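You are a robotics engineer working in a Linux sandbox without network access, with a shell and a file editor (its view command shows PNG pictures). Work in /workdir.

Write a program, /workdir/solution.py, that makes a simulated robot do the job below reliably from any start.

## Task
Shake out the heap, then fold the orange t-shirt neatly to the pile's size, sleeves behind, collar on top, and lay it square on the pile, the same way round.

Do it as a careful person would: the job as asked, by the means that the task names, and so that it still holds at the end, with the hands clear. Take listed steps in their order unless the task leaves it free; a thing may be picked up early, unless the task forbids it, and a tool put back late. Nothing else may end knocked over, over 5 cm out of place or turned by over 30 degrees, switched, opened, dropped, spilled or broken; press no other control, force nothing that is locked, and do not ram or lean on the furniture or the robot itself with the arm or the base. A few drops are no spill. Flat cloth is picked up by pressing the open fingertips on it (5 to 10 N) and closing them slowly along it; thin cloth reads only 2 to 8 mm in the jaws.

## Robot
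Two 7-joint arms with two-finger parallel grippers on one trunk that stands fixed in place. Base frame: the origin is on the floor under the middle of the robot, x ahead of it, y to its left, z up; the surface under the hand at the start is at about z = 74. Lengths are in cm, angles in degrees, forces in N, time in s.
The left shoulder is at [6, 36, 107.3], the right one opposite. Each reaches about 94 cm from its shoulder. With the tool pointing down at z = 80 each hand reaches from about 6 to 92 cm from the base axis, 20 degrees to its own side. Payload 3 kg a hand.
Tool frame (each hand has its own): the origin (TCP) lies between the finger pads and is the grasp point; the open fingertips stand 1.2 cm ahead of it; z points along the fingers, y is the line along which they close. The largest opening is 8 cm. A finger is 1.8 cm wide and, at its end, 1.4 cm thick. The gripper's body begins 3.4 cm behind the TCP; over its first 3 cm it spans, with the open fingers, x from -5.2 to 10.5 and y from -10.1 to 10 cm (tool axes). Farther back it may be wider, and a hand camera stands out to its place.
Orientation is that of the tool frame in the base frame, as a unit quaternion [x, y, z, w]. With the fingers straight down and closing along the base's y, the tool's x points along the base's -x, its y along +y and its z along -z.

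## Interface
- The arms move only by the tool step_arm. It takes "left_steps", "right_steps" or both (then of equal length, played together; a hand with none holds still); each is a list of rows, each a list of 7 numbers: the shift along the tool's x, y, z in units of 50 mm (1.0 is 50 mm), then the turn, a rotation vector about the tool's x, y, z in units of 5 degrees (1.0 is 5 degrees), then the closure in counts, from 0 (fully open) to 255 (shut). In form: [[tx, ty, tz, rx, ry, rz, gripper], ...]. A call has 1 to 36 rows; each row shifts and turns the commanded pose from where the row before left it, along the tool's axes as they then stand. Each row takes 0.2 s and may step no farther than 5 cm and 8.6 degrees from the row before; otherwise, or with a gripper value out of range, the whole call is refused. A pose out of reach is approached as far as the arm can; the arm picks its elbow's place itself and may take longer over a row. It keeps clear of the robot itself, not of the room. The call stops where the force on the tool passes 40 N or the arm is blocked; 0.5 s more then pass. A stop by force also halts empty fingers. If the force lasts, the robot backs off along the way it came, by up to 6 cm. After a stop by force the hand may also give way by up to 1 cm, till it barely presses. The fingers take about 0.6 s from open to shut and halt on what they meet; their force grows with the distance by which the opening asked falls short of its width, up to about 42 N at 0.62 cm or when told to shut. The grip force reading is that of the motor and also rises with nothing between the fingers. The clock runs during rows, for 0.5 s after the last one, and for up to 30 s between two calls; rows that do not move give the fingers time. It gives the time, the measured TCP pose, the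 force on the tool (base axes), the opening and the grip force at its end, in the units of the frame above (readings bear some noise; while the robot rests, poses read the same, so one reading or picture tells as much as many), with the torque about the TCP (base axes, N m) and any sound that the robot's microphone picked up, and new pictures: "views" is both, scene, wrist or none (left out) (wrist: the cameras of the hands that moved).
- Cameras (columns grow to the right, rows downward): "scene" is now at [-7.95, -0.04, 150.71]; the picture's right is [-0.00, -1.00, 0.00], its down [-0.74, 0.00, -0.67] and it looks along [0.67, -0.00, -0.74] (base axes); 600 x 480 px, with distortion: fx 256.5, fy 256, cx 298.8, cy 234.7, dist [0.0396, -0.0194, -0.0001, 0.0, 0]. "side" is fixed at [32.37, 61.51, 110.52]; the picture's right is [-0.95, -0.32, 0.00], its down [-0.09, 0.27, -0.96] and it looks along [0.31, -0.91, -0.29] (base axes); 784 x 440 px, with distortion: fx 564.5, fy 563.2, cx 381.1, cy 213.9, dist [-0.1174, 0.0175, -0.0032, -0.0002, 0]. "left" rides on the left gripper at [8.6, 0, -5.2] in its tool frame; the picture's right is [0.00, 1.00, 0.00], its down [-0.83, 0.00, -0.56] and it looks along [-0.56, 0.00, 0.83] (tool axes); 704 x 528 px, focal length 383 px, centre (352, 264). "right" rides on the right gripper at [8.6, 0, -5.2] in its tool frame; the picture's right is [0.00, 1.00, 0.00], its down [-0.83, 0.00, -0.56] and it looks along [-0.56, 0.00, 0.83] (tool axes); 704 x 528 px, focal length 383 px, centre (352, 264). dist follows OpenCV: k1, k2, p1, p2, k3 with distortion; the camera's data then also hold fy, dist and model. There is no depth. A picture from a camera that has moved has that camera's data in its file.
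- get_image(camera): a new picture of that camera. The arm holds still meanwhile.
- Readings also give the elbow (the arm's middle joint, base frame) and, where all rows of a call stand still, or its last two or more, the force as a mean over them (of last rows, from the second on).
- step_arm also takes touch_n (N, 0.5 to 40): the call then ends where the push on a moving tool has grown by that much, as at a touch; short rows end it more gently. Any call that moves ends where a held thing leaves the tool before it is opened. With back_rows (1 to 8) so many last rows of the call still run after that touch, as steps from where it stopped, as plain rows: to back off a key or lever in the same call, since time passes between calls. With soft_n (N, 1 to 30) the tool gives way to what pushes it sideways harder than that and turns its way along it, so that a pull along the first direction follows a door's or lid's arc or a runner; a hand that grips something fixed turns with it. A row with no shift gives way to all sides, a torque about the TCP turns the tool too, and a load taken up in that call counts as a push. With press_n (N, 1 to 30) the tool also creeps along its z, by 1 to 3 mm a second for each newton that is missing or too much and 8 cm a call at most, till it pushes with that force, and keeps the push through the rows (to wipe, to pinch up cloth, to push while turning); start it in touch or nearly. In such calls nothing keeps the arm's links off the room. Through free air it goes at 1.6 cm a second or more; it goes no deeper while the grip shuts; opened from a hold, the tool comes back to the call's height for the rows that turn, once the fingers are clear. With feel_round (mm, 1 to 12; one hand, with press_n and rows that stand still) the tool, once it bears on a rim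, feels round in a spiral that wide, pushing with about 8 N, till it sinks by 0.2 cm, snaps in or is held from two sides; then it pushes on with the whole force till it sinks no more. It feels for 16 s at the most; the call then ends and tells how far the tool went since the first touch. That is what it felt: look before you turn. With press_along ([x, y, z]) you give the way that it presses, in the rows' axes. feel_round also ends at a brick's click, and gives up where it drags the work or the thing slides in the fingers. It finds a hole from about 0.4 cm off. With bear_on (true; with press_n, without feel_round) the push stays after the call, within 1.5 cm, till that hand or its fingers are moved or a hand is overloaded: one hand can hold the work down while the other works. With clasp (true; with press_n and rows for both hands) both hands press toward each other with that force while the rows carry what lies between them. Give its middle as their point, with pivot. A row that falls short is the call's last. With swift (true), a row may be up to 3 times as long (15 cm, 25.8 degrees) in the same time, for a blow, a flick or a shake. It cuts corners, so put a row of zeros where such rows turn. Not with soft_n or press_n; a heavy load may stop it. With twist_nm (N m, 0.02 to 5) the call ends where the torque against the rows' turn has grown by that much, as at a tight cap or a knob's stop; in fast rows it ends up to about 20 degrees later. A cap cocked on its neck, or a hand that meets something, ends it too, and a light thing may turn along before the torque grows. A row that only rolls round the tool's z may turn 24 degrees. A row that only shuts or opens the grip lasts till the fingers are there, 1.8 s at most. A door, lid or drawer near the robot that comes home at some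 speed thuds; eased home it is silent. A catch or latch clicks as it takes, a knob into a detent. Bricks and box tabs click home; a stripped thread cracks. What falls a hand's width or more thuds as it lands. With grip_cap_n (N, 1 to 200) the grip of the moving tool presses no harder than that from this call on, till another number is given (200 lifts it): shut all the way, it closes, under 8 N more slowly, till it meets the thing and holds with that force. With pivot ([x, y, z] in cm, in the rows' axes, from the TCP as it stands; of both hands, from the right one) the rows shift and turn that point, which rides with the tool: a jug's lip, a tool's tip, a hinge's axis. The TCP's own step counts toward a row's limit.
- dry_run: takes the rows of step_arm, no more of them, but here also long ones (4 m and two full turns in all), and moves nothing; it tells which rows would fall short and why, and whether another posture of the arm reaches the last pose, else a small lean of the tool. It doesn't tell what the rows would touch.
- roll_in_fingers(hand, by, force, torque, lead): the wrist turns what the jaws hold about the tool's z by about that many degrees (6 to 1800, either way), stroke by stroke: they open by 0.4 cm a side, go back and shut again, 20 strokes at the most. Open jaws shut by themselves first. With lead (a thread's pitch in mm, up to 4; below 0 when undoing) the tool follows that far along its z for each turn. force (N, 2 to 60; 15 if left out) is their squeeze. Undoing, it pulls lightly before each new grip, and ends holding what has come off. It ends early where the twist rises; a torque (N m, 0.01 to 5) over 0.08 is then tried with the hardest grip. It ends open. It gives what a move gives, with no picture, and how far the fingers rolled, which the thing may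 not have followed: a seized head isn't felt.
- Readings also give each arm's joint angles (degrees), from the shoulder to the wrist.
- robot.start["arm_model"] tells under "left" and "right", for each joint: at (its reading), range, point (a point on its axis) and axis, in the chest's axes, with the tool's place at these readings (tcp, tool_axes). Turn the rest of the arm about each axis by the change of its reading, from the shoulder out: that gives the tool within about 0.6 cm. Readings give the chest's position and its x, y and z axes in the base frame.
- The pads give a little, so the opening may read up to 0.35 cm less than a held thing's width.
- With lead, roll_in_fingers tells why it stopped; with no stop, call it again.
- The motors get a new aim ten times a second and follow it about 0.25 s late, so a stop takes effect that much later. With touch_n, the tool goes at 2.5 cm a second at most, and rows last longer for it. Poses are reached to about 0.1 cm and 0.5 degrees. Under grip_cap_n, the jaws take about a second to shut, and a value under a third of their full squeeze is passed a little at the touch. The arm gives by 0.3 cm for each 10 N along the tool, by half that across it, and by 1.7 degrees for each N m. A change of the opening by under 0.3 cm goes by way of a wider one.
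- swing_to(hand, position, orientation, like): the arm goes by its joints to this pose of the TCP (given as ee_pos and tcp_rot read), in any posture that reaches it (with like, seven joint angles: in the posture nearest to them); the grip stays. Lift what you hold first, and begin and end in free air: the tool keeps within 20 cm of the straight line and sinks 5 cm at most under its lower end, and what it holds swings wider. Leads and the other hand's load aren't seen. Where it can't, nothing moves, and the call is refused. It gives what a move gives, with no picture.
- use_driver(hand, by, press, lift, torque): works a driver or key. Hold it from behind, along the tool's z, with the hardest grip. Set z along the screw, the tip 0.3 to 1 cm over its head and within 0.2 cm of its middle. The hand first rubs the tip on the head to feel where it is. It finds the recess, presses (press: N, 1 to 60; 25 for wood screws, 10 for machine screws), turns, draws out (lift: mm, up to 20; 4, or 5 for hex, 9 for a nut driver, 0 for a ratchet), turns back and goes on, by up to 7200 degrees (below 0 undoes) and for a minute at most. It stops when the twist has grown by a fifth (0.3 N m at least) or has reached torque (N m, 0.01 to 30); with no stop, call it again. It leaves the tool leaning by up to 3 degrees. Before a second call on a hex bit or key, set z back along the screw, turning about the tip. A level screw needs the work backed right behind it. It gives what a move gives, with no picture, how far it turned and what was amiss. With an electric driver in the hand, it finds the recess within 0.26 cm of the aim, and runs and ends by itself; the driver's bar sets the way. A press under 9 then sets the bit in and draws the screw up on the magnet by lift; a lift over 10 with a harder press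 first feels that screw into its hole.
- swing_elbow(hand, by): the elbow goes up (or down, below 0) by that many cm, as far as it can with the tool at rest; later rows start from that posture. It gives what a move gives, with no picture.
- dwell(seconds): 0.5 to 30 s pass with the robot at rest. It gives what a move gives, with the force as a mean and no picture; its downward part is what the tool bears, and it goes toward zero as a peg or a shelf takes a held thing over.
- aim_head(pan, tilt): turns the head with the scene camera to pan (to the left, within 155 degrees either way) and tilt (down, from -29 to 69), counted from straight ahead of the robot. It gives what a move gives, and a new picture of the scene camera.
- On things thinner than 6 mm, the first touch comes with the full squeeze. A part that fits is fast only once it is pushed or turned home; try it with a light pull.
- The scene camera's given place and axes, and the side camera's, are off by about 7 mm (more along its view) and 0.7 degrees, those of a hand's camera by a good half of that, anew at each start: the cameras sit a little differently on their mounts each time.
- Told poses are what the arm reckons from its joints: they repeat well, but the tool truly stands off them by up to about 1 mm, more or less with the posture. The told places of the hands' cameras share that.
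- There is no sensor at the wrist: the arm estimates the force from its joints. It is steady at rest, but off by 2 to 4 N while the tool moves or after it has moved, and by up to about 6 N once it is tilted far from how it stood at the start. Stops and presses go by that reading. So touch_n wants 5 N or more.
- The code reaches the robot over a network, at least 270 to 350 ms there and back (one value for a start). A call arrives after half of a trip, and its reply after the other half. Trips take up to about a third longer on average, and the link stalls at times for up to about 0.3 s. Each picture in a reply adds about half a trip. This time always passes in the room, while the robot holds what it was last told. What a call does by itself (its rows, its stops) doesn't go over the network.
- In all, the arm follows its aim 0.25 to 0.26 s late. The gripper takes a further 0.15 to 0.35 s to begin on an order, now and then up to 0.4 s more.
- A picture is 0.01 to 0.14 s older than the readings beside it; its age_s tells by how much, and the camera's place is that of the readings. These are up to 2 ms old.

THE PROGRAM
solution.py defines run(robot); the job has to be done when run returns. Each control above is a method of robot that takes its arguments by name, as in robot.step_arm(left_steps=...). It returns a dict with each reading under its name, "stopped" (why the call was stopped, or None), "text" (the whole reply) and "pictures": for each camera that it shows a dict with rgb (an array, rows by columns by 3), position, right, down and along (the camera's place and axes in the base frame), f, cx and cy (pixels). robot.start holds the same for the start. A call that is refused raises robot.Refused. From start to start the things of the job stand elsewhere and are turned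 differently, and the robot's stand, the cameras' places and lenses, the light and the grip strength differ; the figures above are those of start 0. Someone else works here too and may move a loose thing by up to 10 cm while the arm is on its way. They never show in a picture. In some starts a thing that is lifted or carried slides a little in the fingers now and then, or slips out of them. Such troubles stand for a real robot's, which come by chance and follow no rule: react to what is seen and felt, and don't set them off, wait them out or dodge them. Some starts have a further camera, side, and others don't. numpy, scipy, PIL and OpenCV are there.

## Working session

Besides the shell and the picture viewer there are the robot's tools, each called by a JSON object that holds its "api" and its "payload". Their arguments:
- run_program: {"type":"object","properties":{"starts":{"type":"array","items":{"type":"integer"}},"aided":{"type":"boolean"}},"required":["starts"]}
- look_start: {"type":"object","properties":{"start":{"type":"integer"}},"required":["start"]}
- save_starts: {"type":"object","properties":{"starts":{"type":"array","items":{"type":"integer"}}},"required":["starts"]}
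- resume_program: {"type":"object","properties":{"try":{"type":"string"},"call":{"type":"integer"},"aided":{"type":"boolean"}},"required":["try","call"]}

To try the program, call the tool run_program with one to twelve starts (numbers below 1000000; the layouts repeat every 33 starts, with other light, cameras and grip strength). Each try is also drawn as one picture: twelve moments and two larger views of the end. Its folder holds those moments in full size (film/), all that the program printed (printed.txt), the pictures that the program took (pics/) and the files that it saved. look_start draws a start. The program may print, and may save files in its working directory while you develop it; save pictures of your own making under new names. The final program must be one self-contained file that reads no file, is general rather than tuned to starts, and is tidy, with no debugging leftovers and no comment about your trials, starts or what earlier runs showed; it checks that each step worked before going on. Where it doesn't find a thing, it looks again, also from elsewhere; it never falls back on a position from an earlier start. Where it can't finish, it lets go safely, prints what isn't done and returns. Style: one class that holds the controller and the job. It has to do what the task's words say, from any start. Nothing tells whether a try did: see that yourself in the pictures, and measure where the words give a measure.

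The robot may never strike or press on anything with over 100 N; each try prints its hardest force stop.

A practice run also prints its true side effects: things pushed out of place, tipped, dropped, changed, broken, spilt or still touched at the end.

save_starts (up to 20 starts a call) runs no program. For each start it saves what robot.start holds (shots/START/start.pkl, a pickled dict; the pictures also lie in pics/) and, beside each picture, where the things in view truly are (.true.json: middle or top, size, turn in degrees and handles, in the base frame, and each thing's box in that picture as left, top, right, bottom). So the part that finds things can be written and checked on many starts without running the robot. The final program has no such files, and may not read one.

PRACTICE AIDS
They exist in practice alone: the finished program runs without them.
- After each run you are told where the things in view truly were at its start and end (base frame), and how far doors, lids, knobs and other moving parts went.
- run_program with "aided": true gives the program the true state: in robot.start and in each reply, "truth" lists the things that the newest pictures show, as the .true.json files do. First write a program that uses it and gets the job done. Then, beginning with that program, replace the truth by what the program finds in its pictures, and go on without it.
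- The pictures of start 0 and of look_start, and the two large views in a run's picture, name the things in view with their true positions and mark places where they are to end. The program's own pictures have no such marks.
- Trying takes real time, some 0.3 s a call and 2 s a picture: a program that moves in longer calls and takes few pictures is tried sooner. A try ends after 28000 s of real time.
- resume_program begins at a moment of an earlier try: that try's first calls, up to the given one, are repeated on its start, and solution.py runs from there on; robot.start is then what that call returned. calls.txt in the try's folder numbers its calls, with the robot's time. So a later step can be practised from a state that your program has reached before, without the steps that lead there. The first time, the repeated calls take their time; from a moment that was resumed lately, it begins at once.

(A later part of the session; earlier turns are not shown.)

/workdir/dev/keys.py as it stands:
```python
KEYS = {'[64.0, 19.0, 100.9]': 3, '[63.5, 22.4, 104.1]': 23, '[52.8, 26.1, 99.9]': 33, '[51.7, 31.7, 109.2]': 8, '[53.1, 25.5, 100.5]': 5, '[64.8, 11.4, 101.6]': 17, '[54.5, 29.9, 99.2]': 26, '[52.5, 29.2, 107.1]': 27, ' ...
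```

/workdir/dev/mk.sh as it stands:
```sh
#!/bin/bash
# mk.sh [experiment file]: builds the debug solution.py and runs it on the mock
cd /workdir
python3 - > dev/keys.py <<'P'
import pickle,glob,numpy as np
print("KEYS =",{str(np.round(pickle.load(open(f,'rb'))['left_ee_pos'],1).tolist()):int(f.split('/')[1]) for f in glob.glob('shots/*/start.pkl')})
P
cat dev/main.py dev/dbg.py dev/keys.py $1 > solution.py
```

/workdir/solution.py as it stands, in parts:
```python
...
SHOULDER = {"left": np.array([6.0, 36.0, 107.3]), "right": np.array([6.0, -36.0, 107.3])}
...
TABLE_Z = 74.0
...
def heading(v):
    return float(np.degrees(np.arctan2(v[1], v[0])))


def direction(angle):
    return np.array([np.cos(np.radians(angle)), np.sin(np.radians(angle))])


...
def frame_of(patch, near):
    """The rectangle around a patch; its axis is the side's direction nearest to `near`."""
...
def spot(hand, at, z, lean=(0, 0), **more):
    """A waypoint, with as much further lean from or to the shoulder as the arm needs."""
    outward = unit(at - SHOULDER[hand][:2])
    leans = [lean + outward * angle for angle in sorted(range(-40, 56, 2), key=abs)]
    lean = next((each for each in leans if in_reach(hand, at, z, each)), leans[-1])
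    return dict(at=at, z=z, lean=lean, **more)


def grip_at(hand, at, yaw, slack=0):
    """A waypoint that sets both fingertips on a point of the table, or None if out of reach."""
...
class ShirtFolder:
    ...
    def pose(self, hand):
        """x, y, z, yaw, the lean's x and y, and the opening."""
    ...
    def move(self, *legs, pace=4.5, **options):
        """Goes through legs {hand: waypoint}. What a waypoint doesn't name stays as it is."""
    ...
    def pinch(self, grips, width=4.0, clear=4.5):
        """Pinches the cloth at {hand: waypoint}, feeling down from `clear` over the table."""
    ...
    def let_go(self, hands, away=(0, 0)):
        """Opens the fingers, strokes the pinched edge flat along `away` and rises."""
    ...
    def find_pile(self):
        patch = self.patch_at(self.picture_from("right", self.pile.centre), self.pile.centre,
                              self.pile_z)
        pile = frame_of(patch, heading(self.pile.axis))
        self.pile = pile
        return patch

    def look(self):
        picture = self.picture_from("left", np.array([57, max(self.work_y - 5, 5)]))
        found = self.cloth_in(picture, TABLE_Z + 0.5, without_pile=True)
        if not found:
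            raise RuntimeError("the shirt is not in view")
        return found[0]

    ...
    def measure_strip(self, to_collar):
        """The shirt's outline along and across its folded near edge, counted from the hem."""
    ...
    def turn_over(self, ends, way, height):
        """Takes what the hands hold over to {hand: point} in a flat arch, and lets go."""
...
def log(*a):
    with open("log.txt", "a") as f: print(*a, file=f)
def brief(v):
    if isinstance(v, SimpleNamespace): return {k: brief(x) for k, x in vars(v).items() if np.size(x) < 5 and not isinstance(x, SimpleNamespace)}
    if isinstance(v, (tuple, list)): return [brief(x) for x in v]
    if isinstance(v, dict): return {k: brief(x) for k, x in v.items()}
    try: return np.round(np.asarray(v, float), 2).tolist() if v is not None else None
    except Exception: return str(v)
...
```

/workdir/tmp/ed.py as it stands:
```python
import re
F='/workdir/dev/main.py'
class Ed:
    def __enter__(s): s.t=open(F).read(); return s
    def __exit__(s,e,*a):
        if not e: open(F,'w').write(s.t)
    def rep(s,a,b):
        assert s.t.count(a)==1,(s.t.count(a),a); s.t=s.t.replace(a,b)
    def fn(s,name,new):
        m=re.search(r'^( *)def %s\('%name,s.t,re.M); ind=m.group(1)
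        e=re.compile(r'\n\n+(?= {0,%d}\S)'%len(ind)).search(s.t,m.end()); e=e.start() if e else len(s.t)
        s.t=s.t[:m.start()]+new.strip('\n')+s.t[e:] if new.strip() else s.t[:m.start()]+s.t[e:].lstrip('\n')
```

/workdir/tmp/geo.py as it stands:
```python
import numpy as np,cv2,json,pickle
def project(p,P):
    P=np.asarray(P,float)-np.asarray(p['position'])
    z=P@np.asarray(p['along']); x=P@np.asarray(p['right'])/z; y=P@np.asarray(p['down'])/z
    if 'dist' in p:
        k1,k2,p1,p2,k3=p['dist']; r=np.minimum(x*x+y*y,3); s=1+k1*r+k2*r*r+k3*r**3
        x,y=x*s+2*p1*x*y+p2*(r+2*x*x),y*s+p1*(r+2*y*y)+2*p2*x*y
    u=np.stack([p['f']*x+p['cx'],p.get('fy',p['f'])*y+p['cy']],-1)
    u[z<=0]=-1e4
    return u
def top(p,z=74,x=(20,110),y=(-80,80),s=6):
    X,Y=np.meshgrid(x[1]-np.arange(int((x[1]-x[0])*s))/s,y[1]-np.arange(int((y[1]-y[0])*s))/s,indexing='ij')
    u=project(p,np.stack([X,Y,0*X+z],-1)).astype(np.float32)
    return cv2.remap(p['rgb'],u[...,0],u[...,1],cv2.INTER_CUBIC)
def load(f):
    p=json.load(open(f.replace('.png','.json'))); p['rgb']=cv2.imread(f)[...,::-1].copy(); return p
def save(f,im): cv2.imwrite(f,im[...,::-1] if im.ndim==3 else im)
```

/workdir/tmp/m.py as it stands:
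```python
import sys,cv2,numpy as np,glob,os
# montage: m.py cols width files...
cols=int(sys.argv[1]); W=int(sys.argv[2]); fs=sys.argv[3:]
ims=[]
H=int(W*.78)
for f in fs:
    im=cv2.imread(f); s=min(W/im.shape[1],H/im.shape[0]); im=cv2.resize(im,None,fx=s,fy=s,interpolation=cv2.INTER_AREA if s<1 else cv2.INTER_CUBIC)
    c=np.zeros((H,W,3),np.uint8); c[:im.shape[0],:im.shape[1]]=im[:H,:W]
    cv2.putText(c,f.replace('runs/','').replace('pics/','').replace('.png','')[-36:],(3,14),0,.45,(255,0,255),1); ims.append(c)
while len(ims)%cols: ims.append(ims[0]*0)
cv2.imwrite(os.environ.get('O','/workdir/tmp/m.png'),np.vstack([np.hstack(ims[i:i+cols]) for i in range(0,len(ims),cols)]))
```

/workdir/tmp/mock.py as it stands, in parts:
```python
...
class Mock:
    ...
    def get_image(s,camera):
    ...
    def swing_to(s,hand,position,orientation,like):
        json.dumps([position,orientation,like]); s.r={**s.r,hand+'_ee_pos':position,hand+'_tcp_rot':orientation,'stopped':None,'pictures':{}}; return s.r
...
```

View /workdir/tmp/m.png

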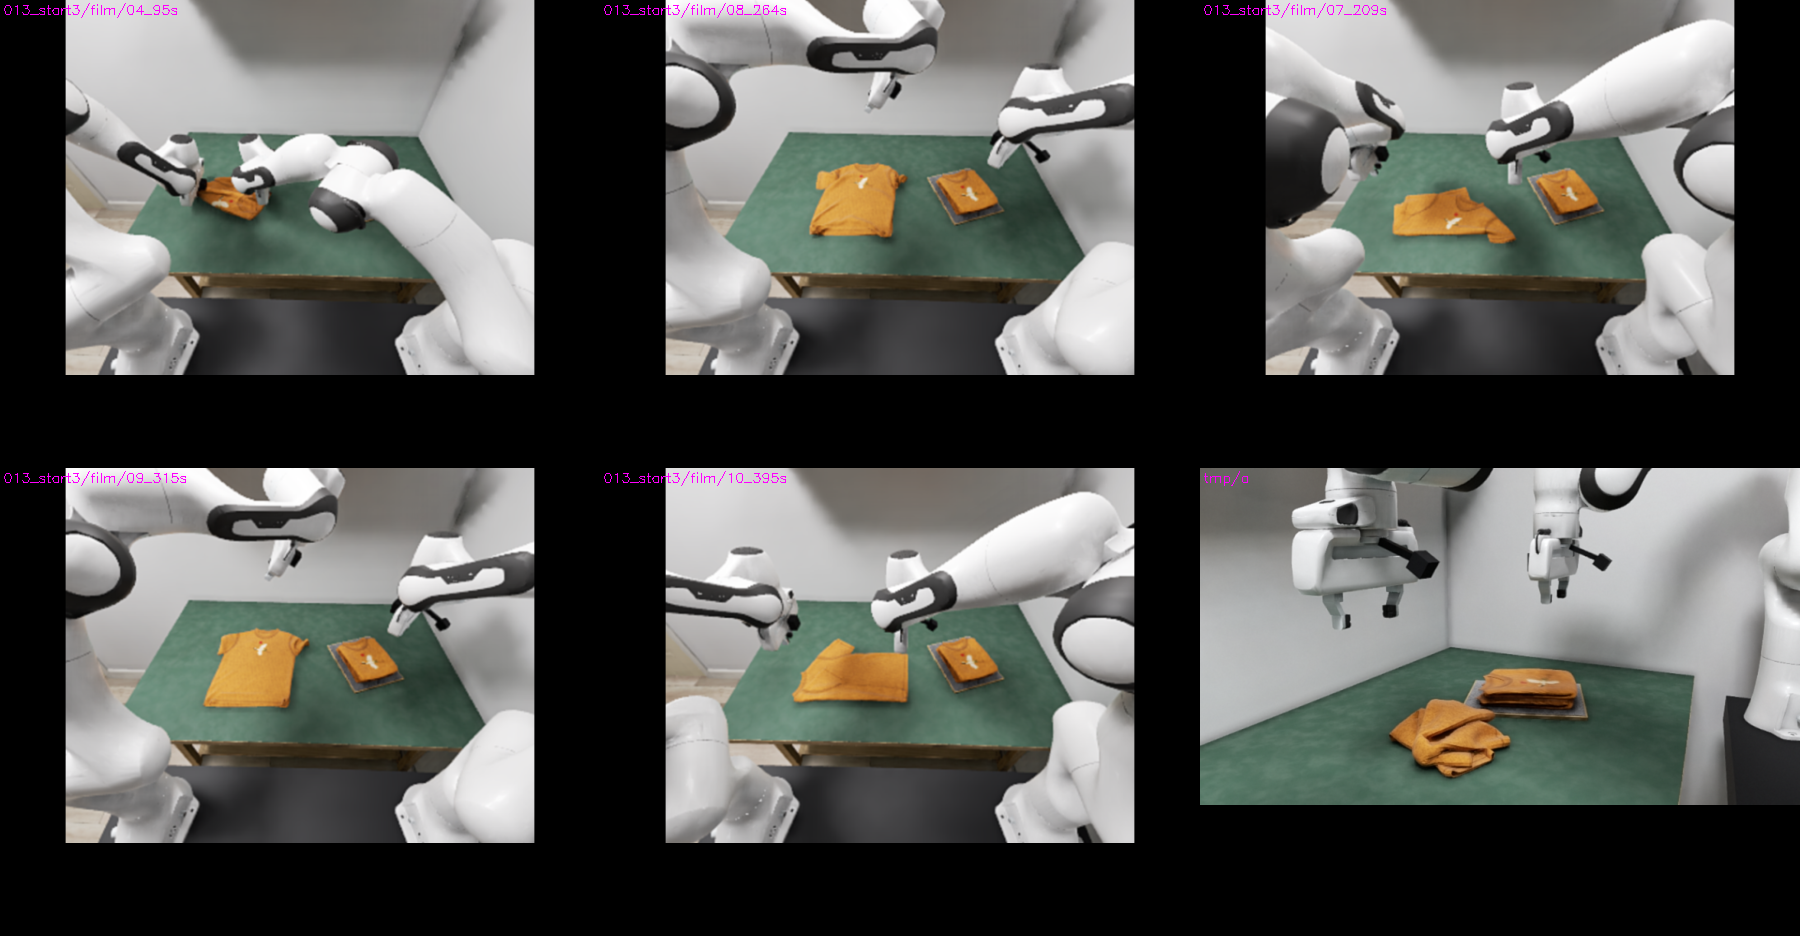

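```bash
cd /workdir; sed -n '/^#74 /,/^#82 /p' runs/013_start24/log.txt | cut -c1-220; echo; sed -n '/^#132 /,/^#144 /p' runs/013_start3/log.txt | cut -c1-260; grep -m3 state runs/013_start3/log.txt; cat tmp/mock.py | head -70
```

```text
#74 [827s t=219.3] close | l [70.7, 27.2, 75.5] F[-2, 1, 9] g0.31/4 e[35, 41, 121] | r [61.6, 2.0, 75.6] F[-3, 1, 7] g0.12/0 e[28, -17, 121] 
#75 [835s t=220.9] close | l [70.7, 27.2, 75.5] F[0, -1, 4] g0.31/4 e[35, 41, 121] | r [61.6, 2.0, 75.6] F[-3, 2, 2] g0.12/0 e[28, -17, 121] 
#76 [874s t=228.6] close | l [70.7, 27.2, 75.6] F[0, 0, 2] g0.25/34 e[35, 41, 121] | r [61.6, 2.0, 75.6] F[-2, 1, 2] g0.12/0 e[28, -16, 121] 
#77 [891s t=232.6] turn_over | l [45.8, 26.2, 77.2] F[0, 0, 0] g0.25/33 e[25, 38, 134] | r [57.0, 1.5, 77.1] F[0, 0, -1] g0.0/26 e[20, -12, 125] 
Traceback (most recent call last):
  File "solution.py", line 724, in run
    log("start", start_no(robot)); experiment(Spy(robot), start_no(robot))
                                   ~~~~~~~~~~^^^^^^^^^^^^^^^^^^^^^^^^^^^^^
  File "solution.py", line 751, in experiment
    V(robot).run()
    ~~~~~~~~~~~~^^
  File "solution.py", line 660, in run
    self.fold_second_side(self.measure_strip(to_collar))
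    ~~~~~~~~~~~~~~~~~~~~~^^^^^^^^^^^^^^^^^^^^^^^^^^^^^^^
  File "solution.py", line 624, in fold_second_side
    self.turn_over(dict(zip(hands, strip.origin + ends @ strip.axes)), -strip.axes[1], TABLE_Z + 3.4)
    ~~~~~~~~~~~~~~^^^^^^^^^^^^^^^^^^^^^^^^^^^^^^^^^^^^^^^^^^^^^^^^^^^^^^^^^^^^^^^^^^^^^^^^^^^^^^^^^^^
  File "solution.py", line 613, in turn_over
    self.check_hold(ends)
    ~~~~~~~~~~~~~~~^^^^^^
  File "solution.py", line 339, in check_hold
    raise RuntimeError("the cloth is not in the fingers")
RuntimeError: the cloth is not in the fingers


#132 [1478s t=431.0] swing | r [49.9, -32.4, 102.0] F[0, 0, 0] g1.98/0 e[7, -43, 139] 
#133 [1479s t=432.8] picture_from | l [48.0, 29.2, 98.0] F[-2, 1, -2] g8.0/0 e[6, 32, 140] 
#134 [1480s t=435.8] swing | l [57.0, 9.3, 117.9] F[0, 0, 2] g8.0/0 e[24, 31, 134] 
#135 get_image {'camera': 'left'}
      truth {'top_z': 76.7, 'own_corners': [[52.7, -2.7, 75.3], [45.1, -2.5, 75.1], [54.9, 30.6, 74.8], [45.9, 29.6, 76.7]], 'lies_open': 0.52, 'neck': [48.0, 38.7, 74.2]}
  < look {'area': 788.0, 'centre': [49.19, 17.82], 'print_area': 0.0}
  < measure_strip {'origin': [40.12, -3.41], 'axes': [[-0.01, 1.0], [1.0, 0.01]], 'length': 43.51, 'collar': 7.36}
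  > pinch [{'left': {'at': [49.09, 36.18], 'yaw': -179.53, 'lean': [8.0, 0.07]}}] {}
#136 [1483s t=441.0] pinch | l [49.2, 36.3, 78.6] F[0, -2, 1] g4.0/0 e[24, 41, 134] 
#137 [1489s t=443.4] pinch | l [49.2, 36.2, 75.8] F[-1, -1, 2] g4.0/0 e[27, 41, 132] STOP row 5 (left hand): the force on the tool changed by as much as was as
#138 [1498s t=445.7] close | l [49.2, 36.1, 75.7] F[0, -2, 7] g1.03/0 e[27, 41, 132] 
#139 [1520s t=452.5] close | l [49.2, 36.1, 75.7] F[0, -1, 4] g0.12/1 e[27, 41, 132] 
#140 [1526s t=457.3] turn_over | l [49.4, 2.8, 77.9] F[1, 1, -1] g0.08/0 e[28, 24, 128] 
#141 [1528s t=462.1] let_go | l [49.4, 2.9, 98.1] F[1, 0, -1] g1.98/0 e[17, 31, 138] 
#142 [1529s t=463.8] picture_from | l [49.4, 2.9, 98.1] F[1, 0, 0] g7.97/0 e[17, 31, 138] 
#143 [1530s t=467.0] swing | l [57.0, 9.2, 118.0] F[-2, 0, -1] g7.97/0 e[24, 31, 134] 
#144 get_image {'camera': 'left'}
  state {'camera_error': {'left': [0.0, 0.0], 'right': [0.38, 0.19]}, 'table': [[25.43, -62.49], [105.24, 64.14]], 'pile': {'centre': [59.72, -27.38], 'axis': [0.94, 0.33], 'length': 21.8, 'width': 18.16, 'fill': 0.93}, 'pile_z': 79.14, 'near_x': 40.0, 'work_y': 18.4}
  state {'camera_error': {'left': [-0.64, 0.08], 'right': [0.38, 0.19]}, 'table': [[25.43, -62.49], [105.24, 64.14]], 'pile': {'centre': [59.72, -27.38], 'axis': [0.94, 0.33], 'length': 21.8, 'width': 18.16, 'fill': 0.93}, 'pile_z': 79.14, 'near_x': 40.0, 'work_y': 18.4}
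  state {'camera_error': {'left': [-0.64, 0.08], 'right': [0.38, 0.19]}, 'table': [[25.43, -62.49], [105.24, 64.14]], 'pile': {'centre': [59.73, -27.5], 'axis': [0.94, 0.35], 'length': 21.77, 'width': 18.05, 'fill': 0.93}, 'pile_z': 79.14, 'near_x': 40.0, 'work_y': 18.4}
import sys,pickle,json,runpy,numpy as np,os,cv2
sys.path.insert(0,'/workdir/dev')
from geo import load
import main as M, kin
from scipy.spatial.transform import Rotation as Rot
def patch(pic,z,near):
    im=M.top_view(pic,z); p=min(M.patches(M.cloth_masks(im)[0],100),key=lambda p:np.linalg.norm(p.centre-near)); return im,cv2.dilate(p.mask,M.disc(.5))
def poly(P):
    im=np.zeros((770,1400,3),np.uint8); im[:]=(230,150,50); return im,cv2.fillPoly(im[...,0]*0,[M.to_pixels(P).astype(np.int32)],1)
class Mock:
    class Refused(Exception): pass
    def __init__(s,no):
        s.start=pickle.load(open(f'/workdir/shots/{no}/start.pkl','rb')); s.r=dict(s.start); sc=s.start['pictures']['scene']
        s.pc=np.array(json.load(open('/workdir/tmp/tab.json'))[str(no)][1]); s.pile=patch(sc,79.2,s.pc); s.pile=(s.pile[0],cv2.erode(s.pile[1],M.disc(1.2))); s.dy=max(s.pc[1]+45,6)-13
        import glob; L=sorted(glob.glob('/workdir/runs/008_start13/pics/*left.png'))
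        s.states=[patch(sc,77,s.pc+[0,35])]+[patch(load(f),74.3,[60,13]) for f in L[1:]+['/workdir/runs/009_start13/pics/042_left.png']]
        s.states+=[poly([(38,-8),(64,-8),(64,15),(69,15),(72,22),(58,32),(52,35),(43,35),(38,32)]),poly([(38,-8),(57,-8),(57,32),(52,35),(43,35),(38,32)]),poly([(38,-9),(57,-9),(57,13),(38,13)]),poly([(0,0),(1,1),(0,1)])]
        s.k=0; s.q={h:np.array(kin.M[h]['at'],float) for h in M.HANDS}; s.shut=False
    def step_arm(s,views=None,swift=False,**kw):
        r=s.r=dict(s.r); r['stopped']=None
        for h in M.HANDS:
            rows=kw.get(h+'_steps')
            if rows is None: continue
            assert 1<=len(rows)<=36; json.dumps(rows)
            p=np.array(r[h+'_ee_pos']); R=Rot.from_quat(r[h+'_tcp_rot']); worst=0
            for w in rows:
                k=3 if swift else 1
                assert np.linalg.norm(w[:3])<=k and np.linalg.norm(w[3:6])*5<=8.6*k and 0<=w[6]<=255,w
                p=p+R.apply(w[:3])*5; R=R*Rot.from_rotvec(np.radians(w[3:6])*5)
                s.q[h],e,_=kin.ik(h,p,R,s.q[h]*.9+.1*np.array(kin.M[h]['at']))
                if e>.02: s.q[h],e,_=kin.ik(h,p,R,np.r_[kin.M[h]['at'][:6],-45])
                if e>.02 and e>worst: worst=e; wp=p
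                if 'touch_n' in kw and (p[2]>100 or p[2]<80.5 and np.linalg.norm(p[:2]-s.pc)<8): r['stopped']='force changed by as much as was asked'; break
            if worst: print('IK',h,wp.round(),round(worst,2),s.q[h].round())
            if p[2]<75.4: p[2]=75.4
            r[h+'_ee_pos']=p.round(2).tolist(); r[h+'_tcp_rot']=R.as_quat().tolist(); r[h+'_finger_gap']=max(.3,round(8*(1-w[6]/255),2)); n=len(rows)
        shut=min(r[h+'_finger_gap'] for h in M.HANDS)<.5
        if s.shut and not shut: s.k=min(s.k+1,len(s.states)-1)
        s.shut=shut
        r['time']=round(r['time']+n*.2+.9,1); r['pictures']={}
        return r
    def get_image(s,camera):
        p=dict(s.start['pictures'][camera])
        if camera in M.HANDS:
            R=Rot.from_quat(s.r[camera+'_tcp_rot']); p.update(position=(s.r[camera+'_ee_pos']+R.apply([8.6,0,-5.2])).tolist(),right=R.apply([0,1,0]).tolist(),down=R.apply([-.829,0,-.559]).tolist(),along=R.apply([-.559,0,.829]).tolist())
            v,u=np.indices((528,704)); ray=(u-349)[...,None]/383*p['right']+(v-262)[...,None]/383*p['down']+p['along']; p.update(f=383,cx=352,cy=264)
            out=np.zeros((528,704,3),np.uint8); out[:]=(100,140,115)
            for (im,m),z,dy in((s.states[s.k],74.4,s.dy*(s.k>0)),(s.pile,79.2,0)):
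                q=M.to_pixels((p['position']+ray*(z-p['position'][2])/ray[...,2:])[...,:2]-[0,dy]).astype(np.float32)
                k=cv2.remap(m,q[...,0],q[...,1],0)>0; out[k]=cv2.remap(im,q[...,0],q[...,1],cv2.INTER_CUBIC)[k]
            p['rgb']=out
        return {'pictures':{camera:p},'stopped':None,'text':''}
    def swing_to(s,hand,position,orientation,like):
        json.dumps([position,orientation,like]); s.r={**s.r,hand+'_ee_pos':position,hand+'_tcp_rot':orientation,'stopped':None,'pictures':{}}; return s.r
    def aim_head(s,**k): return {**s.r,'pictures':s.start['pictures']}
    def dwell(s,**k): return s.r
if __name__=='__main__':
    os.makedirs('/workdir/tmp/mock',exist_ok=True); os.chdir('/workdir/tmp/mock'); os.system('rm -f *')
    runpy.run_path('/workdir/solution.py')['run'](Mock(int(sys.argv[1]) if sys.argv[1:] else 13))
```

```bash
cd /workdir; cat > tmp/e1.py <<'P'
from ed import Ed
with Ed() as e:
    e.fn('swing','''
    def swing(self, hand, at, z, yaw, lean):
        """Goes through free air into the posture that keeps the elbow upright."""
        if np.abs(self.pose(hand)[:6] - np.r_[at, z, yaw, lean]).max() < 1:
            return
        mirror, bearing = -np.sign(SHOULDER[hand][1]), heading(at - SHOULDER[hand][:2])
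        upright = np.array([mirror * bearing, 10, 0, 120, 0, 55, mirror * (bearing - yaw)])
        try:
            self.readings = self.robot.swing_to(
                hand=hand, position=np.r_[at, z].tolist(), like=upright.tolist(),
                orientation=orientation(yaw, lean).as_quat().tolist())
        except self.robot.Refused:
            self.move({hand: dict(at=at, z=z, yaw=yaw, lean=lean)})
        if self.readings["stopped"]:
            raise RuntimeError(self.readings["stopped"])
''')
    e.fn('close','''
    def close(self, hands):
        """Presses the fingertips on the cloth and closes them along it, till they squeeze."""
        for _ in range(3):
            with suppress(RuntimeError):
                self.move({hand: dict(by=(0, 0, -0.02), rows=3) for hand in hands},
                          {hand: dict(by=(0, 0, -0.06), opening=0, rows=2) for hand in hands}, press_n=7)
                break
        self.move({hand: dict(by=(0, 0, 0.2), rows=2) for hand in hands},
                  {hand: dict(rows=2) for hand in hands})
        stalled = [hand for hand in hands if self.readings[hand + "_gripper_force"] < 17]
        if stalled:
            self.move({hand: dict(opening=self.readings[hand + "_finger_gap"] + 0.1) for hand in stalled},
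                      {hand: dict(opening=0) for hand in stalled}, {hand: dict(rows=2) for hand in stalled})
        self.check_hold(hands)
''')
    e.fn('check_hold','''
    def holds(self, hand):
        return 0.08 < self.readings[hand + "_finger_gap"] and self.readings[hand + "_gripper_force"] > 5

    def check_hold(self, hands):
        if not all(map(self.holds, hands)):
            raise RuntimeError("the cloth is not in the fingers")
''')
    e.rep('from itertools','from contextlib import suppress\nfrom itertools')
    e.rep('y = self.work_y + 32 if','y = self.work_y + 42 if')
P
cd tmp; python3 e1.py; cd ..
cat > dev/x3.py <<'P'
def snap(self, name, cams=("scene", "side")):
    for c in cams:
        try: cv2.imwrite(f"s{self.robot.n:03d}{name}_{c}.jpg", np.asarray(self.robot.get_image(camera=c)["pictures"][c]["rgb"], np.uint8)[..., ::-1])
        except Exception as e: log("nosnap", e)
def experiment(robot, no):
    class V(ShirtFolder):
        def fold_in_half(self, strip):
            middle = np.median(strip.across[strip.across > 0.8 * strip.across.max()]) / 2
            grip, end = strip.origin + np.array([(1.5, middle), (strip.length - 4, middle)]) @ strip.axes
            self.pinch({"right": grip_at("right", grip, heading(strip.axes[1]))})
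            self.turn_over({"right": end}, strip.axes[0], TABLE_Z + 4)
            return strip.axes[0]
        def carry(self, to_collar):
            packet = frame_of(self.look(), heading(to_collar)); log(brief(packet))
            pile = self.pile
            grip = packet.centre - (packet.length / 2 - 1.8) * packet.axis
            self.pinch({"right": grip_at("right", grip, heading(packet.axis) - 90)}, width=6, clear=6)
            yaw = heading(pile.axis) + 90
            end = pile.centre - (packet.length / 2 - 1.5) * pile.axis
            high = self.pile_z + packet.length
            self.move({"right": spot("right", grip + 3 * packet.axis, TABLE_Z + 12)}, pace=2.5); snap(self, "a")
            self.move({"right": spot("right", grip + 12 * packet.axis, high + 4)}, pace=2.5); snap(self, "b")
            self.check_hold(["right"])
            self.move({"right": spot("right", end + (pile.length + 4) * pile.axis, high + 4, yaw=yaw)},
                      {"right": dict(z=high - 4)}, pace=3); snap(self, "c")
            self.move({"right": spot("right", end + (pile.length - 8) * pile.axis, high - 7, 15 * pile.axis)}, pace=2); snap(self, "d")
            self.move({"right": spot("right", end + 4 * pile.axis, self.pile_z + 5, 22 * pile.axis)},
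                      {"right": spot("right", end, self.pile_z + 2.6, 25 * pile.axis)}, pace=2); snap(self, "e")
            self.check_hold(["right"])
            self.let_go(["right"], -pile.axis); snap(self, "f")
    s = V(robot)
    s.camera_error = {'left': np.array([-0.64, 0.08]), 'right': np.array([0.38, 0.19])}; s.table = np.array([[25.43, -62.49], [105.24, 64.14]])
    s.pile = SimpleNamespace(centre=np.array([59.72, -27.38]), axis=direction(20), length=21.8, width=18.16); s.pile_z = 79.14; s.near_x = 40; s.work_y = 18.4
    s.opening = {"left": 8.0, "right": 2.0}
    s.carry(s.fold_in_half(s.measure_strip(np.array([0, 1.0]))))
    s.find_pile()
P
dev/mk.sh dev/x3.py; python3 -c "import runpy; runpy.run_path('solution.py')"; sed -n 130,138p runs/013_start3/calls.txt | cut -c1-150
```

```text
130 424.3 s step_arm
131 428.9 s step_arm
132 431.0 s swing_to
133 432.8 s step_arm
134 435.8 s swing_to
135 436.1 s get_image
136 441.0 s step_arm
137 443.4 s step_arm
138 445.7 s step_arm
```

{"api": "resume_program", "payload": {"try": "013_start3", "call": 134, "aided": true}}

```text
start 3: the program ran to its end; ended at 466 s after 9 calls; force stops 1, the hardest at 52 N; side effects: class tee is still touched; picture: runs/014_start3/film.png
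truly, at the start (base frame, cm): orange painting t-shirt middle [64.0, -0.1, 76.2], its own corners (two of the hem, then the upper outer ends) [[59.4, -3.1, 74.3], [64.3, 0.6, 74.2], [68.1, -5.7, 74.1], [58.0, 10.7, 74.2]], the middle of its top edge [68.1, 4.1, 74.2], 22% lying open; folded orange t-shirt middle [59.7, -27.4, 78.1], turned -69.0 degrees; folded orange t-shirt middle [60.5, -26.6, 76.0], turned -72.0 degrees; shirt pile board middle [60.0, -26.8, 74.5], turned -70.0 degrees
truly, at the end (base frame, cm): orange painting t-shirt middle [50.3, 30.2, 75.2], its own corners (two of the hem, then the upper outer ends) [[53.8, 41.9, 74.4], [47.1, 39.2, 76.9], [55.9, 32.1, 74.5], [46.3, 31.7, 75.5]], the middle of its top edge [49.0, 40.3, 74.2], 26% lying open
EXC RuntimeError('stopped in row 9 (right hand): the force on the tool passed its limit at 52 N (the readings are from after the stop); the commanded pose
```

```bash
cd /workdir; cut -c1-250 runs/014_start3/log.txt; ls runs/014_start3/film
```

```text
start -1
#1 get_image {'camera': 'left'}
      truth {'top_z': 76.7, 'own_corners': [[52.7, -2.7, 75.3], [45.1, -2.5, 75.1], [54.9, 30.6, 74.8], [45.9, 29.6, 76.7]], 'lies_open': 0.52, 'neck': [48.0, 38.7, 74.2]}
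  < look {'area': 787.37, 'centre': [49.23, 17.84], 'print_area': 0.0}
  < measure_strip {'origin': [40.19, -3.42], 'axes': [[-0.01, 1.0], [1.0, 0.01]], 'length': 43.51, 'collar': 7.37}
  > pinch [{'right': {'at': [49.45, -1.83], 'yaw': 0.55, 'lean': [-8.0, -0.08]}}] {}
#2 [1117s t=439.4] swing | l [49.9, 60.4, 102.0] F[0, 0, 0] g8.0/0 e[11, 39, 139] 
#3 [1119s t=443.0] pinch | r [49.4, -1.9, 78.6] F[0, 0, 0] g3.98/0 e[21, -17, 129] 
#4 [1125s t=445.5] pinch | r [49.5, -1.9, 75.6] F[0, 0, 1] g3.98/0 e[22, -16, 128] STOP row 4 (right hand): the force on the tool changed by as much as was a
#5 [1158s t=452.7] close | r [49.5, -1.8, 75.5] F[0, 3, 7] g0.41/10 e[22, -16, 128] 
#6 [1167s t=454.4] close | r [49.5, -1.8, 75.5] F[-1, 2, 6] g0.37/8 e[22, -16, 128] 
#7 [1180s t=457.2] close | r [49.5, -1.7, 75.7] F[0, 2, 1] g0.26/33 e[22, -16, 128] 
#8 [1211s t=462.2] turn_over | r [48.9, 35.9, 77.5] F[2, -1, 1] g0.25/33 e[18, -6, 111] 
#9 [1230s t=465.6] let_go | r [49.3, 39.2, 80.0] F[2, 2, 5] g2.05/0 e[19, -6, 104] STOP row 9 (right hand): the force on the tool passed its limit at 52 N (t
Traceback (most recent call last):
  File "solution.py", line 737, in run
    log("start", start_no(robot)); experiment(Spy(robot), start_no(robot))
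                                   ~~~~~~~~~~^^^^^^^^^^^^^^^^^^^^^^^^^^^^^
  File "solution.py", line 776, in experiment
    s.carry(s.fold_in_half(s.measure_strip(np.array([0, 1.0]))))
            ~~~~~~~~~~~~~~^^^^^^^^^^^^^^^^^^^^^^^^^^^^^^^^^^^^^
  File "solution.py", line 752, in fold_in_half
    self.turn_over({"right": end}, strip.axes[0], TABLE_Z + 4)
    ~~~~~~~~~~~~~~^^^^^^^^^^^^^^^^^^^^^^^^^^^^^^^^^^^^^^^^^^^^
  File "solution.py", line 627, in turn_over
    self.let_go(ends, way)
    ~~~~~~~~~~~^^^^^^^^^^^
  File "solution.py", line 357, in let_go
    self.move({hand: dict(opening=2.0) for hand in hands},
    ~~~~~~~~~^^^^^^^^^^^^^^^^^^^^^^^^^^^^^^^^^^^^^^^^^^^^^
  File "solution.py", line 297, in move
    raise RuntimeError(stopped)
RuntimeError: stopped in row 9 (right hand): the force on the tool passed its limit at 52 N (the readings are from after the stop); the commanded pose is now the measured one

00_0s.png
01_23s.png
02_47s.png
03_76s.png
04_101s.png
05_125s.png
06_166s.png
07_195s.png
08_251s.png
09_315s.png
10_373s.png
11_466s.png
```

View /workdir/runs/014_start3/film.png

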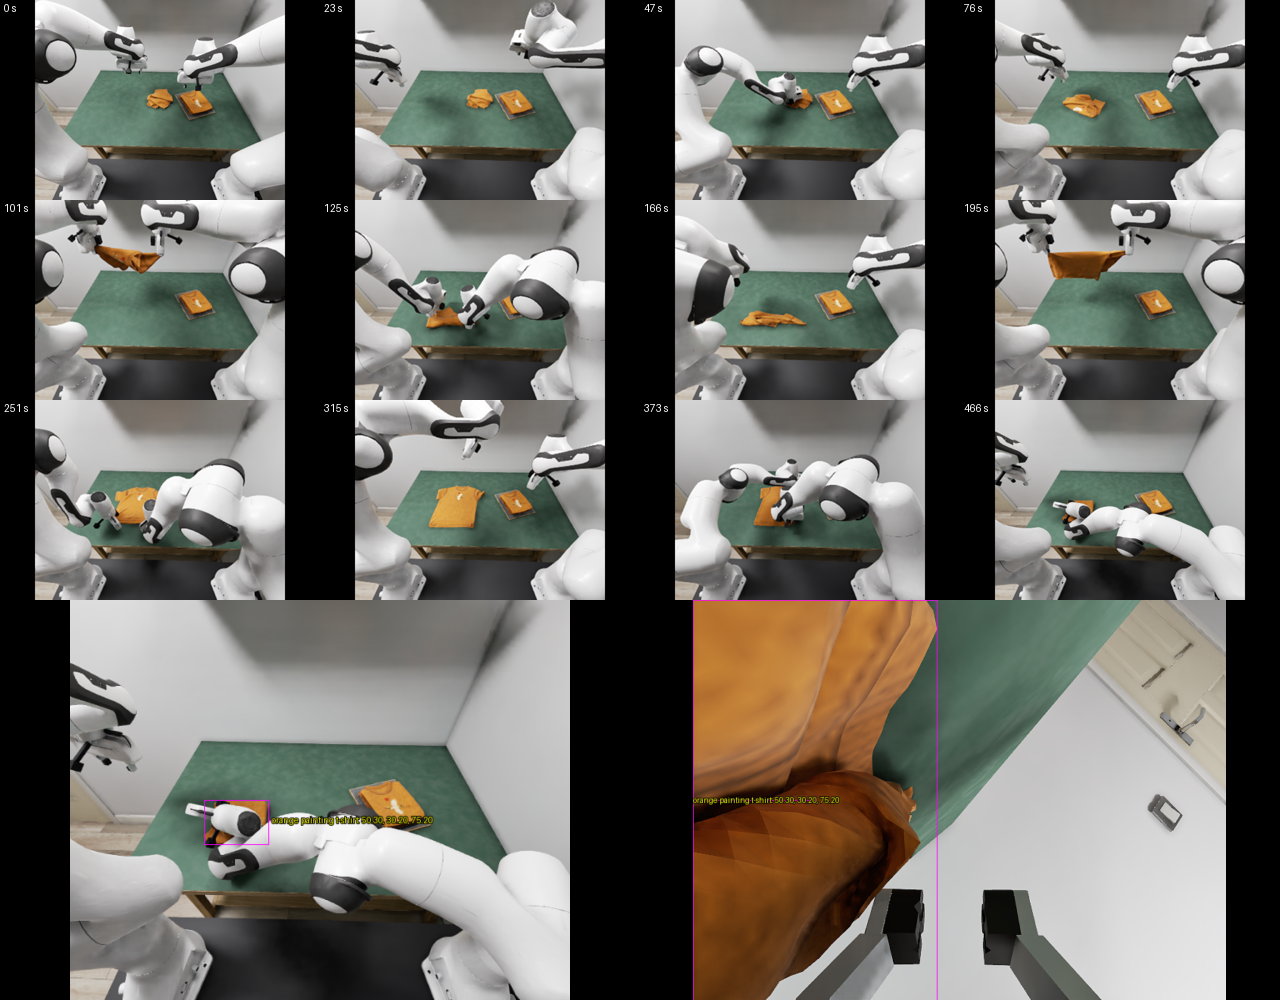

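```bash
cd /workdir; cat > tmp/e1.py <<'P'
from ed import Ed
with Ed() as e:
    e.rep('''                goals[hand][:3] += waypoint.get("by", 0)
''','''                goals[hand][:3] += waypoint.get("by", 0)
                goals[hand][2] = max(goals[hand][2], lowest_height(goals[hand][3], goals[hand][4:6]))
''')
    e.rep('def easy_yaw(','''def lowest_height(yaw, lean):
    """How low the TCP may go before the gripper's body meets the table."""
    return TABLE_Z + 0.5 - orientation(yaw, lean).apply(GRIPPER_BODY)[:, 2].min()


def easy_yaw(''')
    e.rep('TABLE_Z = 74.0\n','TABLE_Z = 74.0\nGRIPPER_BODY = [(x, side * y, -3.4) for x, y in ((-2, 10), (2, 10), (10.5, 2)) for side in (-1, 1)]\n')
P
cd tmp; python3 e1.py; cd ..
sed -i 's/self.pinch({"right": grip_at("right", grip, heading(strip.axes\[1\]))})/self.pinch({"left": grip_at("left", grip, heading(strip.axes[1]))})/; s/self.turn_over({"right": end}/self.turn_over({"left": end}/; s/strip.length - 4, middle/strip.length - 6, middle/' dev/x3.py; dev/mk.sh dev/x3.py;  python3 -c "import runpy; runpy.run_path('solution.py')"
```

```text
(no output)
```

{"api": "resume_program", "payload": {"try": "013_start3", "call": 134, "aided": true}}

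```text
start 3: the program ran to its end; ended at 529 s after 38 calls; force stops 0; side effects: none; picture: runs/015_start3/film.png
truly, at the start (base frame, cm): orange painting t-shirt middle [64.0, -0.1, 76.2], its own corners (two of the hem, then the upper outer ends) [[59.4, -3.1, 74.3], [64.3, 0.6, 74.2], [68.1, -5.7, 74.1], [58.0, 10.7, 74.2]], the middle of its top edge [68.1, 4.1, 74.2], 22% lying open; folded orange t-shirt middle [59.7, -27.4, 78.1], turned -69.0 degrees; folded orange t-shirt middle [60.5, -26.6, 76.0], turned -72.0 degrees; shirt pile board middle [60.0, -26.8, 74.5], turned -70.0 degrees
truly, at the end (base frame, cm): orange painting t-shirt middle [57.3, -27.7, 80.6], its own corners (two of the hem, then the upper outer ends) [[65.6, -20.0, 79.7], [62.6, -27.9, 80.5], [58.8, -20.9, 81.2], [61.5, -30.4, 80.1]], the middle of its top edge [68.1, -25.8, 79.3], 27% lying open; folded orange t-shirt middle [59.7, -27.4, 78.1], turned -69.0 degrees; folded orange t-shirt middle [60.5, -26.6, 76.0], turned -72.0 degrees; shirt pile board middle [60.0, -26.8, 74.5], turned -70.0 degrees
```

```bash
cd /workdir; cut -c1-200 runs/015_start3/log.txt | grep -v get_image; python3 tmp/m.py 4 480 runs/015_start3/v*.jpg runs/015_start3/s*side.jpg runs/015_start3/s*[bce]_scene.jpg
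```

```text
start -1
      truth {'top_z': 76.7, 'own_corners': [[52.7, -2.7, 75.3], [45.1, -2.5, 75.1], [54.9, 30.6, 74.8], [45.9, 29.6, 76.7]], 'lies_open': 0.52, 'neck': [48.0, 38.7, 74.2]}
  < look {'area': 787.1, 'centre': [49.22, 17.85], 'print_area': 0.0}
  < measure_strip {'origin': [40.17, -3.41], 'axes': [[-0.01, 1.0], [1.0, 0.01]], 'length': 43.59, 'collar': 7.4}
  > pinch [{'left': {'at': [49.43, -1.83], 'yaw': 0.5, 'lean': [-8.0, -0.07]}}] {}
#2 [5s t=441.3] pinch | l [49.5, -1.8, 78.6] F[-1, -1, 0] g4.0/0 e[32, 30, 126] 
#3 [9s t=443.8] pinch | l [49.6, -1.8, 75.6] F[-2, 0, 3] g4.0/0 e[33, 29, 124] STOP row 4 (left hand): the force on the tool changed by as much as was as
#4 [32s t=450.8] close | l [49.5, -1.8, 75.5] F[0, 2, 6] g0.38/12 e[33, 29, 124] 
#5 [38s t=452.5] close | l [49.5, -1.8, 75.5] F[-2, 1, 4] g0.38/12 e[33, 29, 124] 
#6 [47s t=455.0] close | l [49.5, -1.7, 75.6] F[0, 1, 1] g0.33/33 e[33, 30, 124] 
#7 [67s t=459.9] turn_over | l [49.1, 34.2, 77.8] F[1, 0, 1] g0.33/33 e[22, 55, 128] 
#8 [78s t=464.3] let_go | l [49.0, 34.2, 98.0] F[-2, -1, 0] g2.03/0 e[8, 47, 138] 
#9 [79s t=466.2] picture_from | l [49.1, 34.2, 98.0] F[1, 0, 1] g8.0/0 e[8, 47, 138] 
#10 [81s t=472.1] swing | l [57.0, 9.3, 118.0] F[0, 1, 1] g8.0/0 e[18, 25, 136] 
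      truth {'top_z': 78.9, 'own_corners': [[51.4, 36.2, 74.6], [47.3, 29.3, 75.8], [54.9, 29.5, 74.5], [46.6, 28.4, 75.7]], 'lies_open': 0.27, 'neck': [48.0, 37.7, 74.2]}
  < look {'area': 395.35, 'centre': [49.12, 27.4], 'print_area': 0.0}
{'centre': [48.99, 27.67], 'axis': [0.02, 1.0], 'length': 22.44, 'width': 19.2, 'fill': 0.92}
  > pinch [{'right': {'at': [48.83, 18.25], 'yaw': -1.01, 'lean': [-8.0, 0.14]}}] {'width': 6, 'clear': 6}
#12 [83s t=476.3] swing | l [50.0, 60.4, 102.0] F[0, -1, 1] g8.0/0 e[11, 39, 139] 
#13 [85s t=479.9] pinch | r [48.8, 18.3, 80.0] F[1, 1, -1] g5.98/0 e[21, -11, 122] 
#14 [92s t=482.8] pinch | r [48.9, 18.3, 76.1] F[2, 0, 2] g5.97/0 e[22, -10, 120] STOP row 6 (right hand): the force on the tool changed by as much as was a
#15 [126s t=489.8] close | r [48.8, 18.4, 76.0] F[1, 2, 7] g0.62/14 e[22, -10, 119] 
#16 [135s t=491.5] close | r [48.9, 18.4, 76.1] F[1, 2, 5] g0.61/15 e[22, -10, 119] 
#17 [148s t=494.3] close | r [48.9, 18.4, 76.2] F[1, 1, 0] g0.51/33 e[22, -10, 119] 
#18 [159s t=496.1] carry | r [48.8, 21.1, 85.7] F[-1, 1, -3] g0.51/33 e[19, -11, 124] 
      truth {'top_z': 86.7, 'own_corners': [[51.8, 32.9, 74.5], [47.5, 27.3, 77.2], [54.8, 26.0, 75.3], [46.7, 26.6, 77.6]], 'lies_open': 0.2, 'neck': [48.4, 34.5, 74.2]}
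      truth {'top_z': 86.7, 'own_corners': [[51.8, 32.9, 74.5], [47.5, 27.3, 77.2], [54.8, 25.9, 75.3], [46.7, 26.6, 77.6]], 'lies_open': 0.2, 'neck': [48.4, 34.5, 74.2]}
#21 [178s t=499.8] carry | r [49.0, 30.1, 105.6] F[1, 0, -1] g0.5/33 e[17, -12, 127] 
      truth {'top_z': 106.6, 'own_corners': [[52.7, 34.4, 88.2], [48.7, 32.9, 94.2], [53.4, 29.0, 93.7], [47.7, 32.7, 94.6]], 'lies_open': 0.1, 'neck': [50.7, 33.8, 85.9]}
      truth {'top_z': 106.6, 'own_corners': [[52.8, 34.8, 88.3], [48.8, 33.1, 94.2], [53.4, 29.2, 93.6], [47.8, 32.9, 94.7]], 'lies_open': 0.1, 'neck': [50.9, 34.1, 86.0]}
#24 [210s t=506.3] carry | r [74.8, -21.9, 97.8] F[0, 2, -1] g0.49/33 e[29, -28, 129] 
      truth {'top_z': 98.7, 'own_corners': [[71.0, -20.2, 78.5], [73.0, -24.0, 84.9], [75.1, -17.8, 84.5], [73.4, -25.3, 85.5]], 'lies_open': 0.1, 'neck': [73.2, -22.3, 77.6]}
      truth {'top_z': 98.7, 'own_corners': [[71.2, -20.1, 78.4], [73.0, -24.0, 84.9], [75.1, -17.7, 84.6], [73.4, -25.4, 85.5]], 'lies_open': 0.1, 'neck': [73.3, -22.5, 77.6]}
#27 [232s t=510.3] carry | r [63.6, -26.1, 94.6] F[1, -2, 0] g0.48/33 e[20, -32, 137] 
      truth {'top_z': 95.4, 'own_corners': [[69.7, -19.2, 78.0], [67.2, -26.2, 81.5], [66.8, -18.6, 83.2], [66.6, -28.0, 82.1]], 'lies_open': 0.14, 'neck': [72.0, -24.2, 76.3]}
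      truth {'top_z': 95.4, 'own_corners': [[69.7, -19.2, 78.0], [67.2, -26.2, 81.5], [66.8, -18.6, 83.2], [66.6, -28.0, 82.1]], 'lies_open': 0.14, 'neck': [72.0, -24.2, 76.3]}
#30 [261s t=514.6] carry | r [50.6, -30.7, 81.9] F[1, 0, 0] g0.48/33 e[26, -46, 131] 
      truth {'top_z': 84.3, 'own_corners': [[65.6, -20.1, 79.7], [62.5, -27.9, 80.5], [58.7, -21.1, 81.3], [61.3, -30.4, 80.1]], 'lies_open': 0.24, 'neck': [68.2, -25.6, 79.8]}
      truth {'top_z': 84.3, 'own_corners': [[65.6, -20.1, 79.7], [62.5, -27.9, 80.5], [58.7, -21.1, 81.3], [61.3, -30.4, 80.1]], 'lies_open': 0.24, 'neck': [68.2, -25.6, 79.8]}
#33 [283s t=520.6] let_go | r [50.6, -30.8, 97.9] F[0, 0, 0] g1.98/0 e[9, -39, 140] 
      truth {'top_z': 83.4, 'own_corners': [[65.6, -20.0, 79.7], [62.6, -27.9, 80.5], [58.8, -20.9, 81.2], [61.5, -30.4, 80.1]], 'lies_open': 0.27, 'neck': [68.1, -25.8, 79.3]}
      truth {'top_z': 83.4, 'own_corners': [[65.6, -20.0, 79.7], [62.6, -27.9, 80.5], [58.8, -20.9, 81.2], [61.5, -30.4, 80.1]], 'lies_open': 0.27, 'neck': [68.1, -25.8, 79.3]}
#36 [286s t=523.3] picture_from | r [50.6, -30.8, 97.9] F[1, 0, -1] g8.0/0 e[9, -39, 140] 
#37 [289s t=528.8] swing | r [55.8, -25.9, 118.0] F[-1, 0, 0] g8.0/0 e[1, -37, 140] 
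      truth {'top_z': 83.4, 'own_corners': [[65.6, -20.0, 79.7], [62.6, -27.9, 80.5], [58.8, -20.9, 81.2], [61.5, -30.4, 80.1]], 'lies_open': 0.27, 'neck': [68.1, -25.8, 79.3]}
  < find_pile {'area': 426.01, 'centre': [58.32, -27.41], 'print_area': 15.45}
  state {'camera_error': {'left': [-0.64, 0.08], 'right': [0.38, 0.19]}, 'table': [[25.43, -62.49], [105.24, 64.14]], 'pile': {'centre': [58.44, -27.42], 'axis': [0.94, 0.34], 'length': 24.09, 'width'
```

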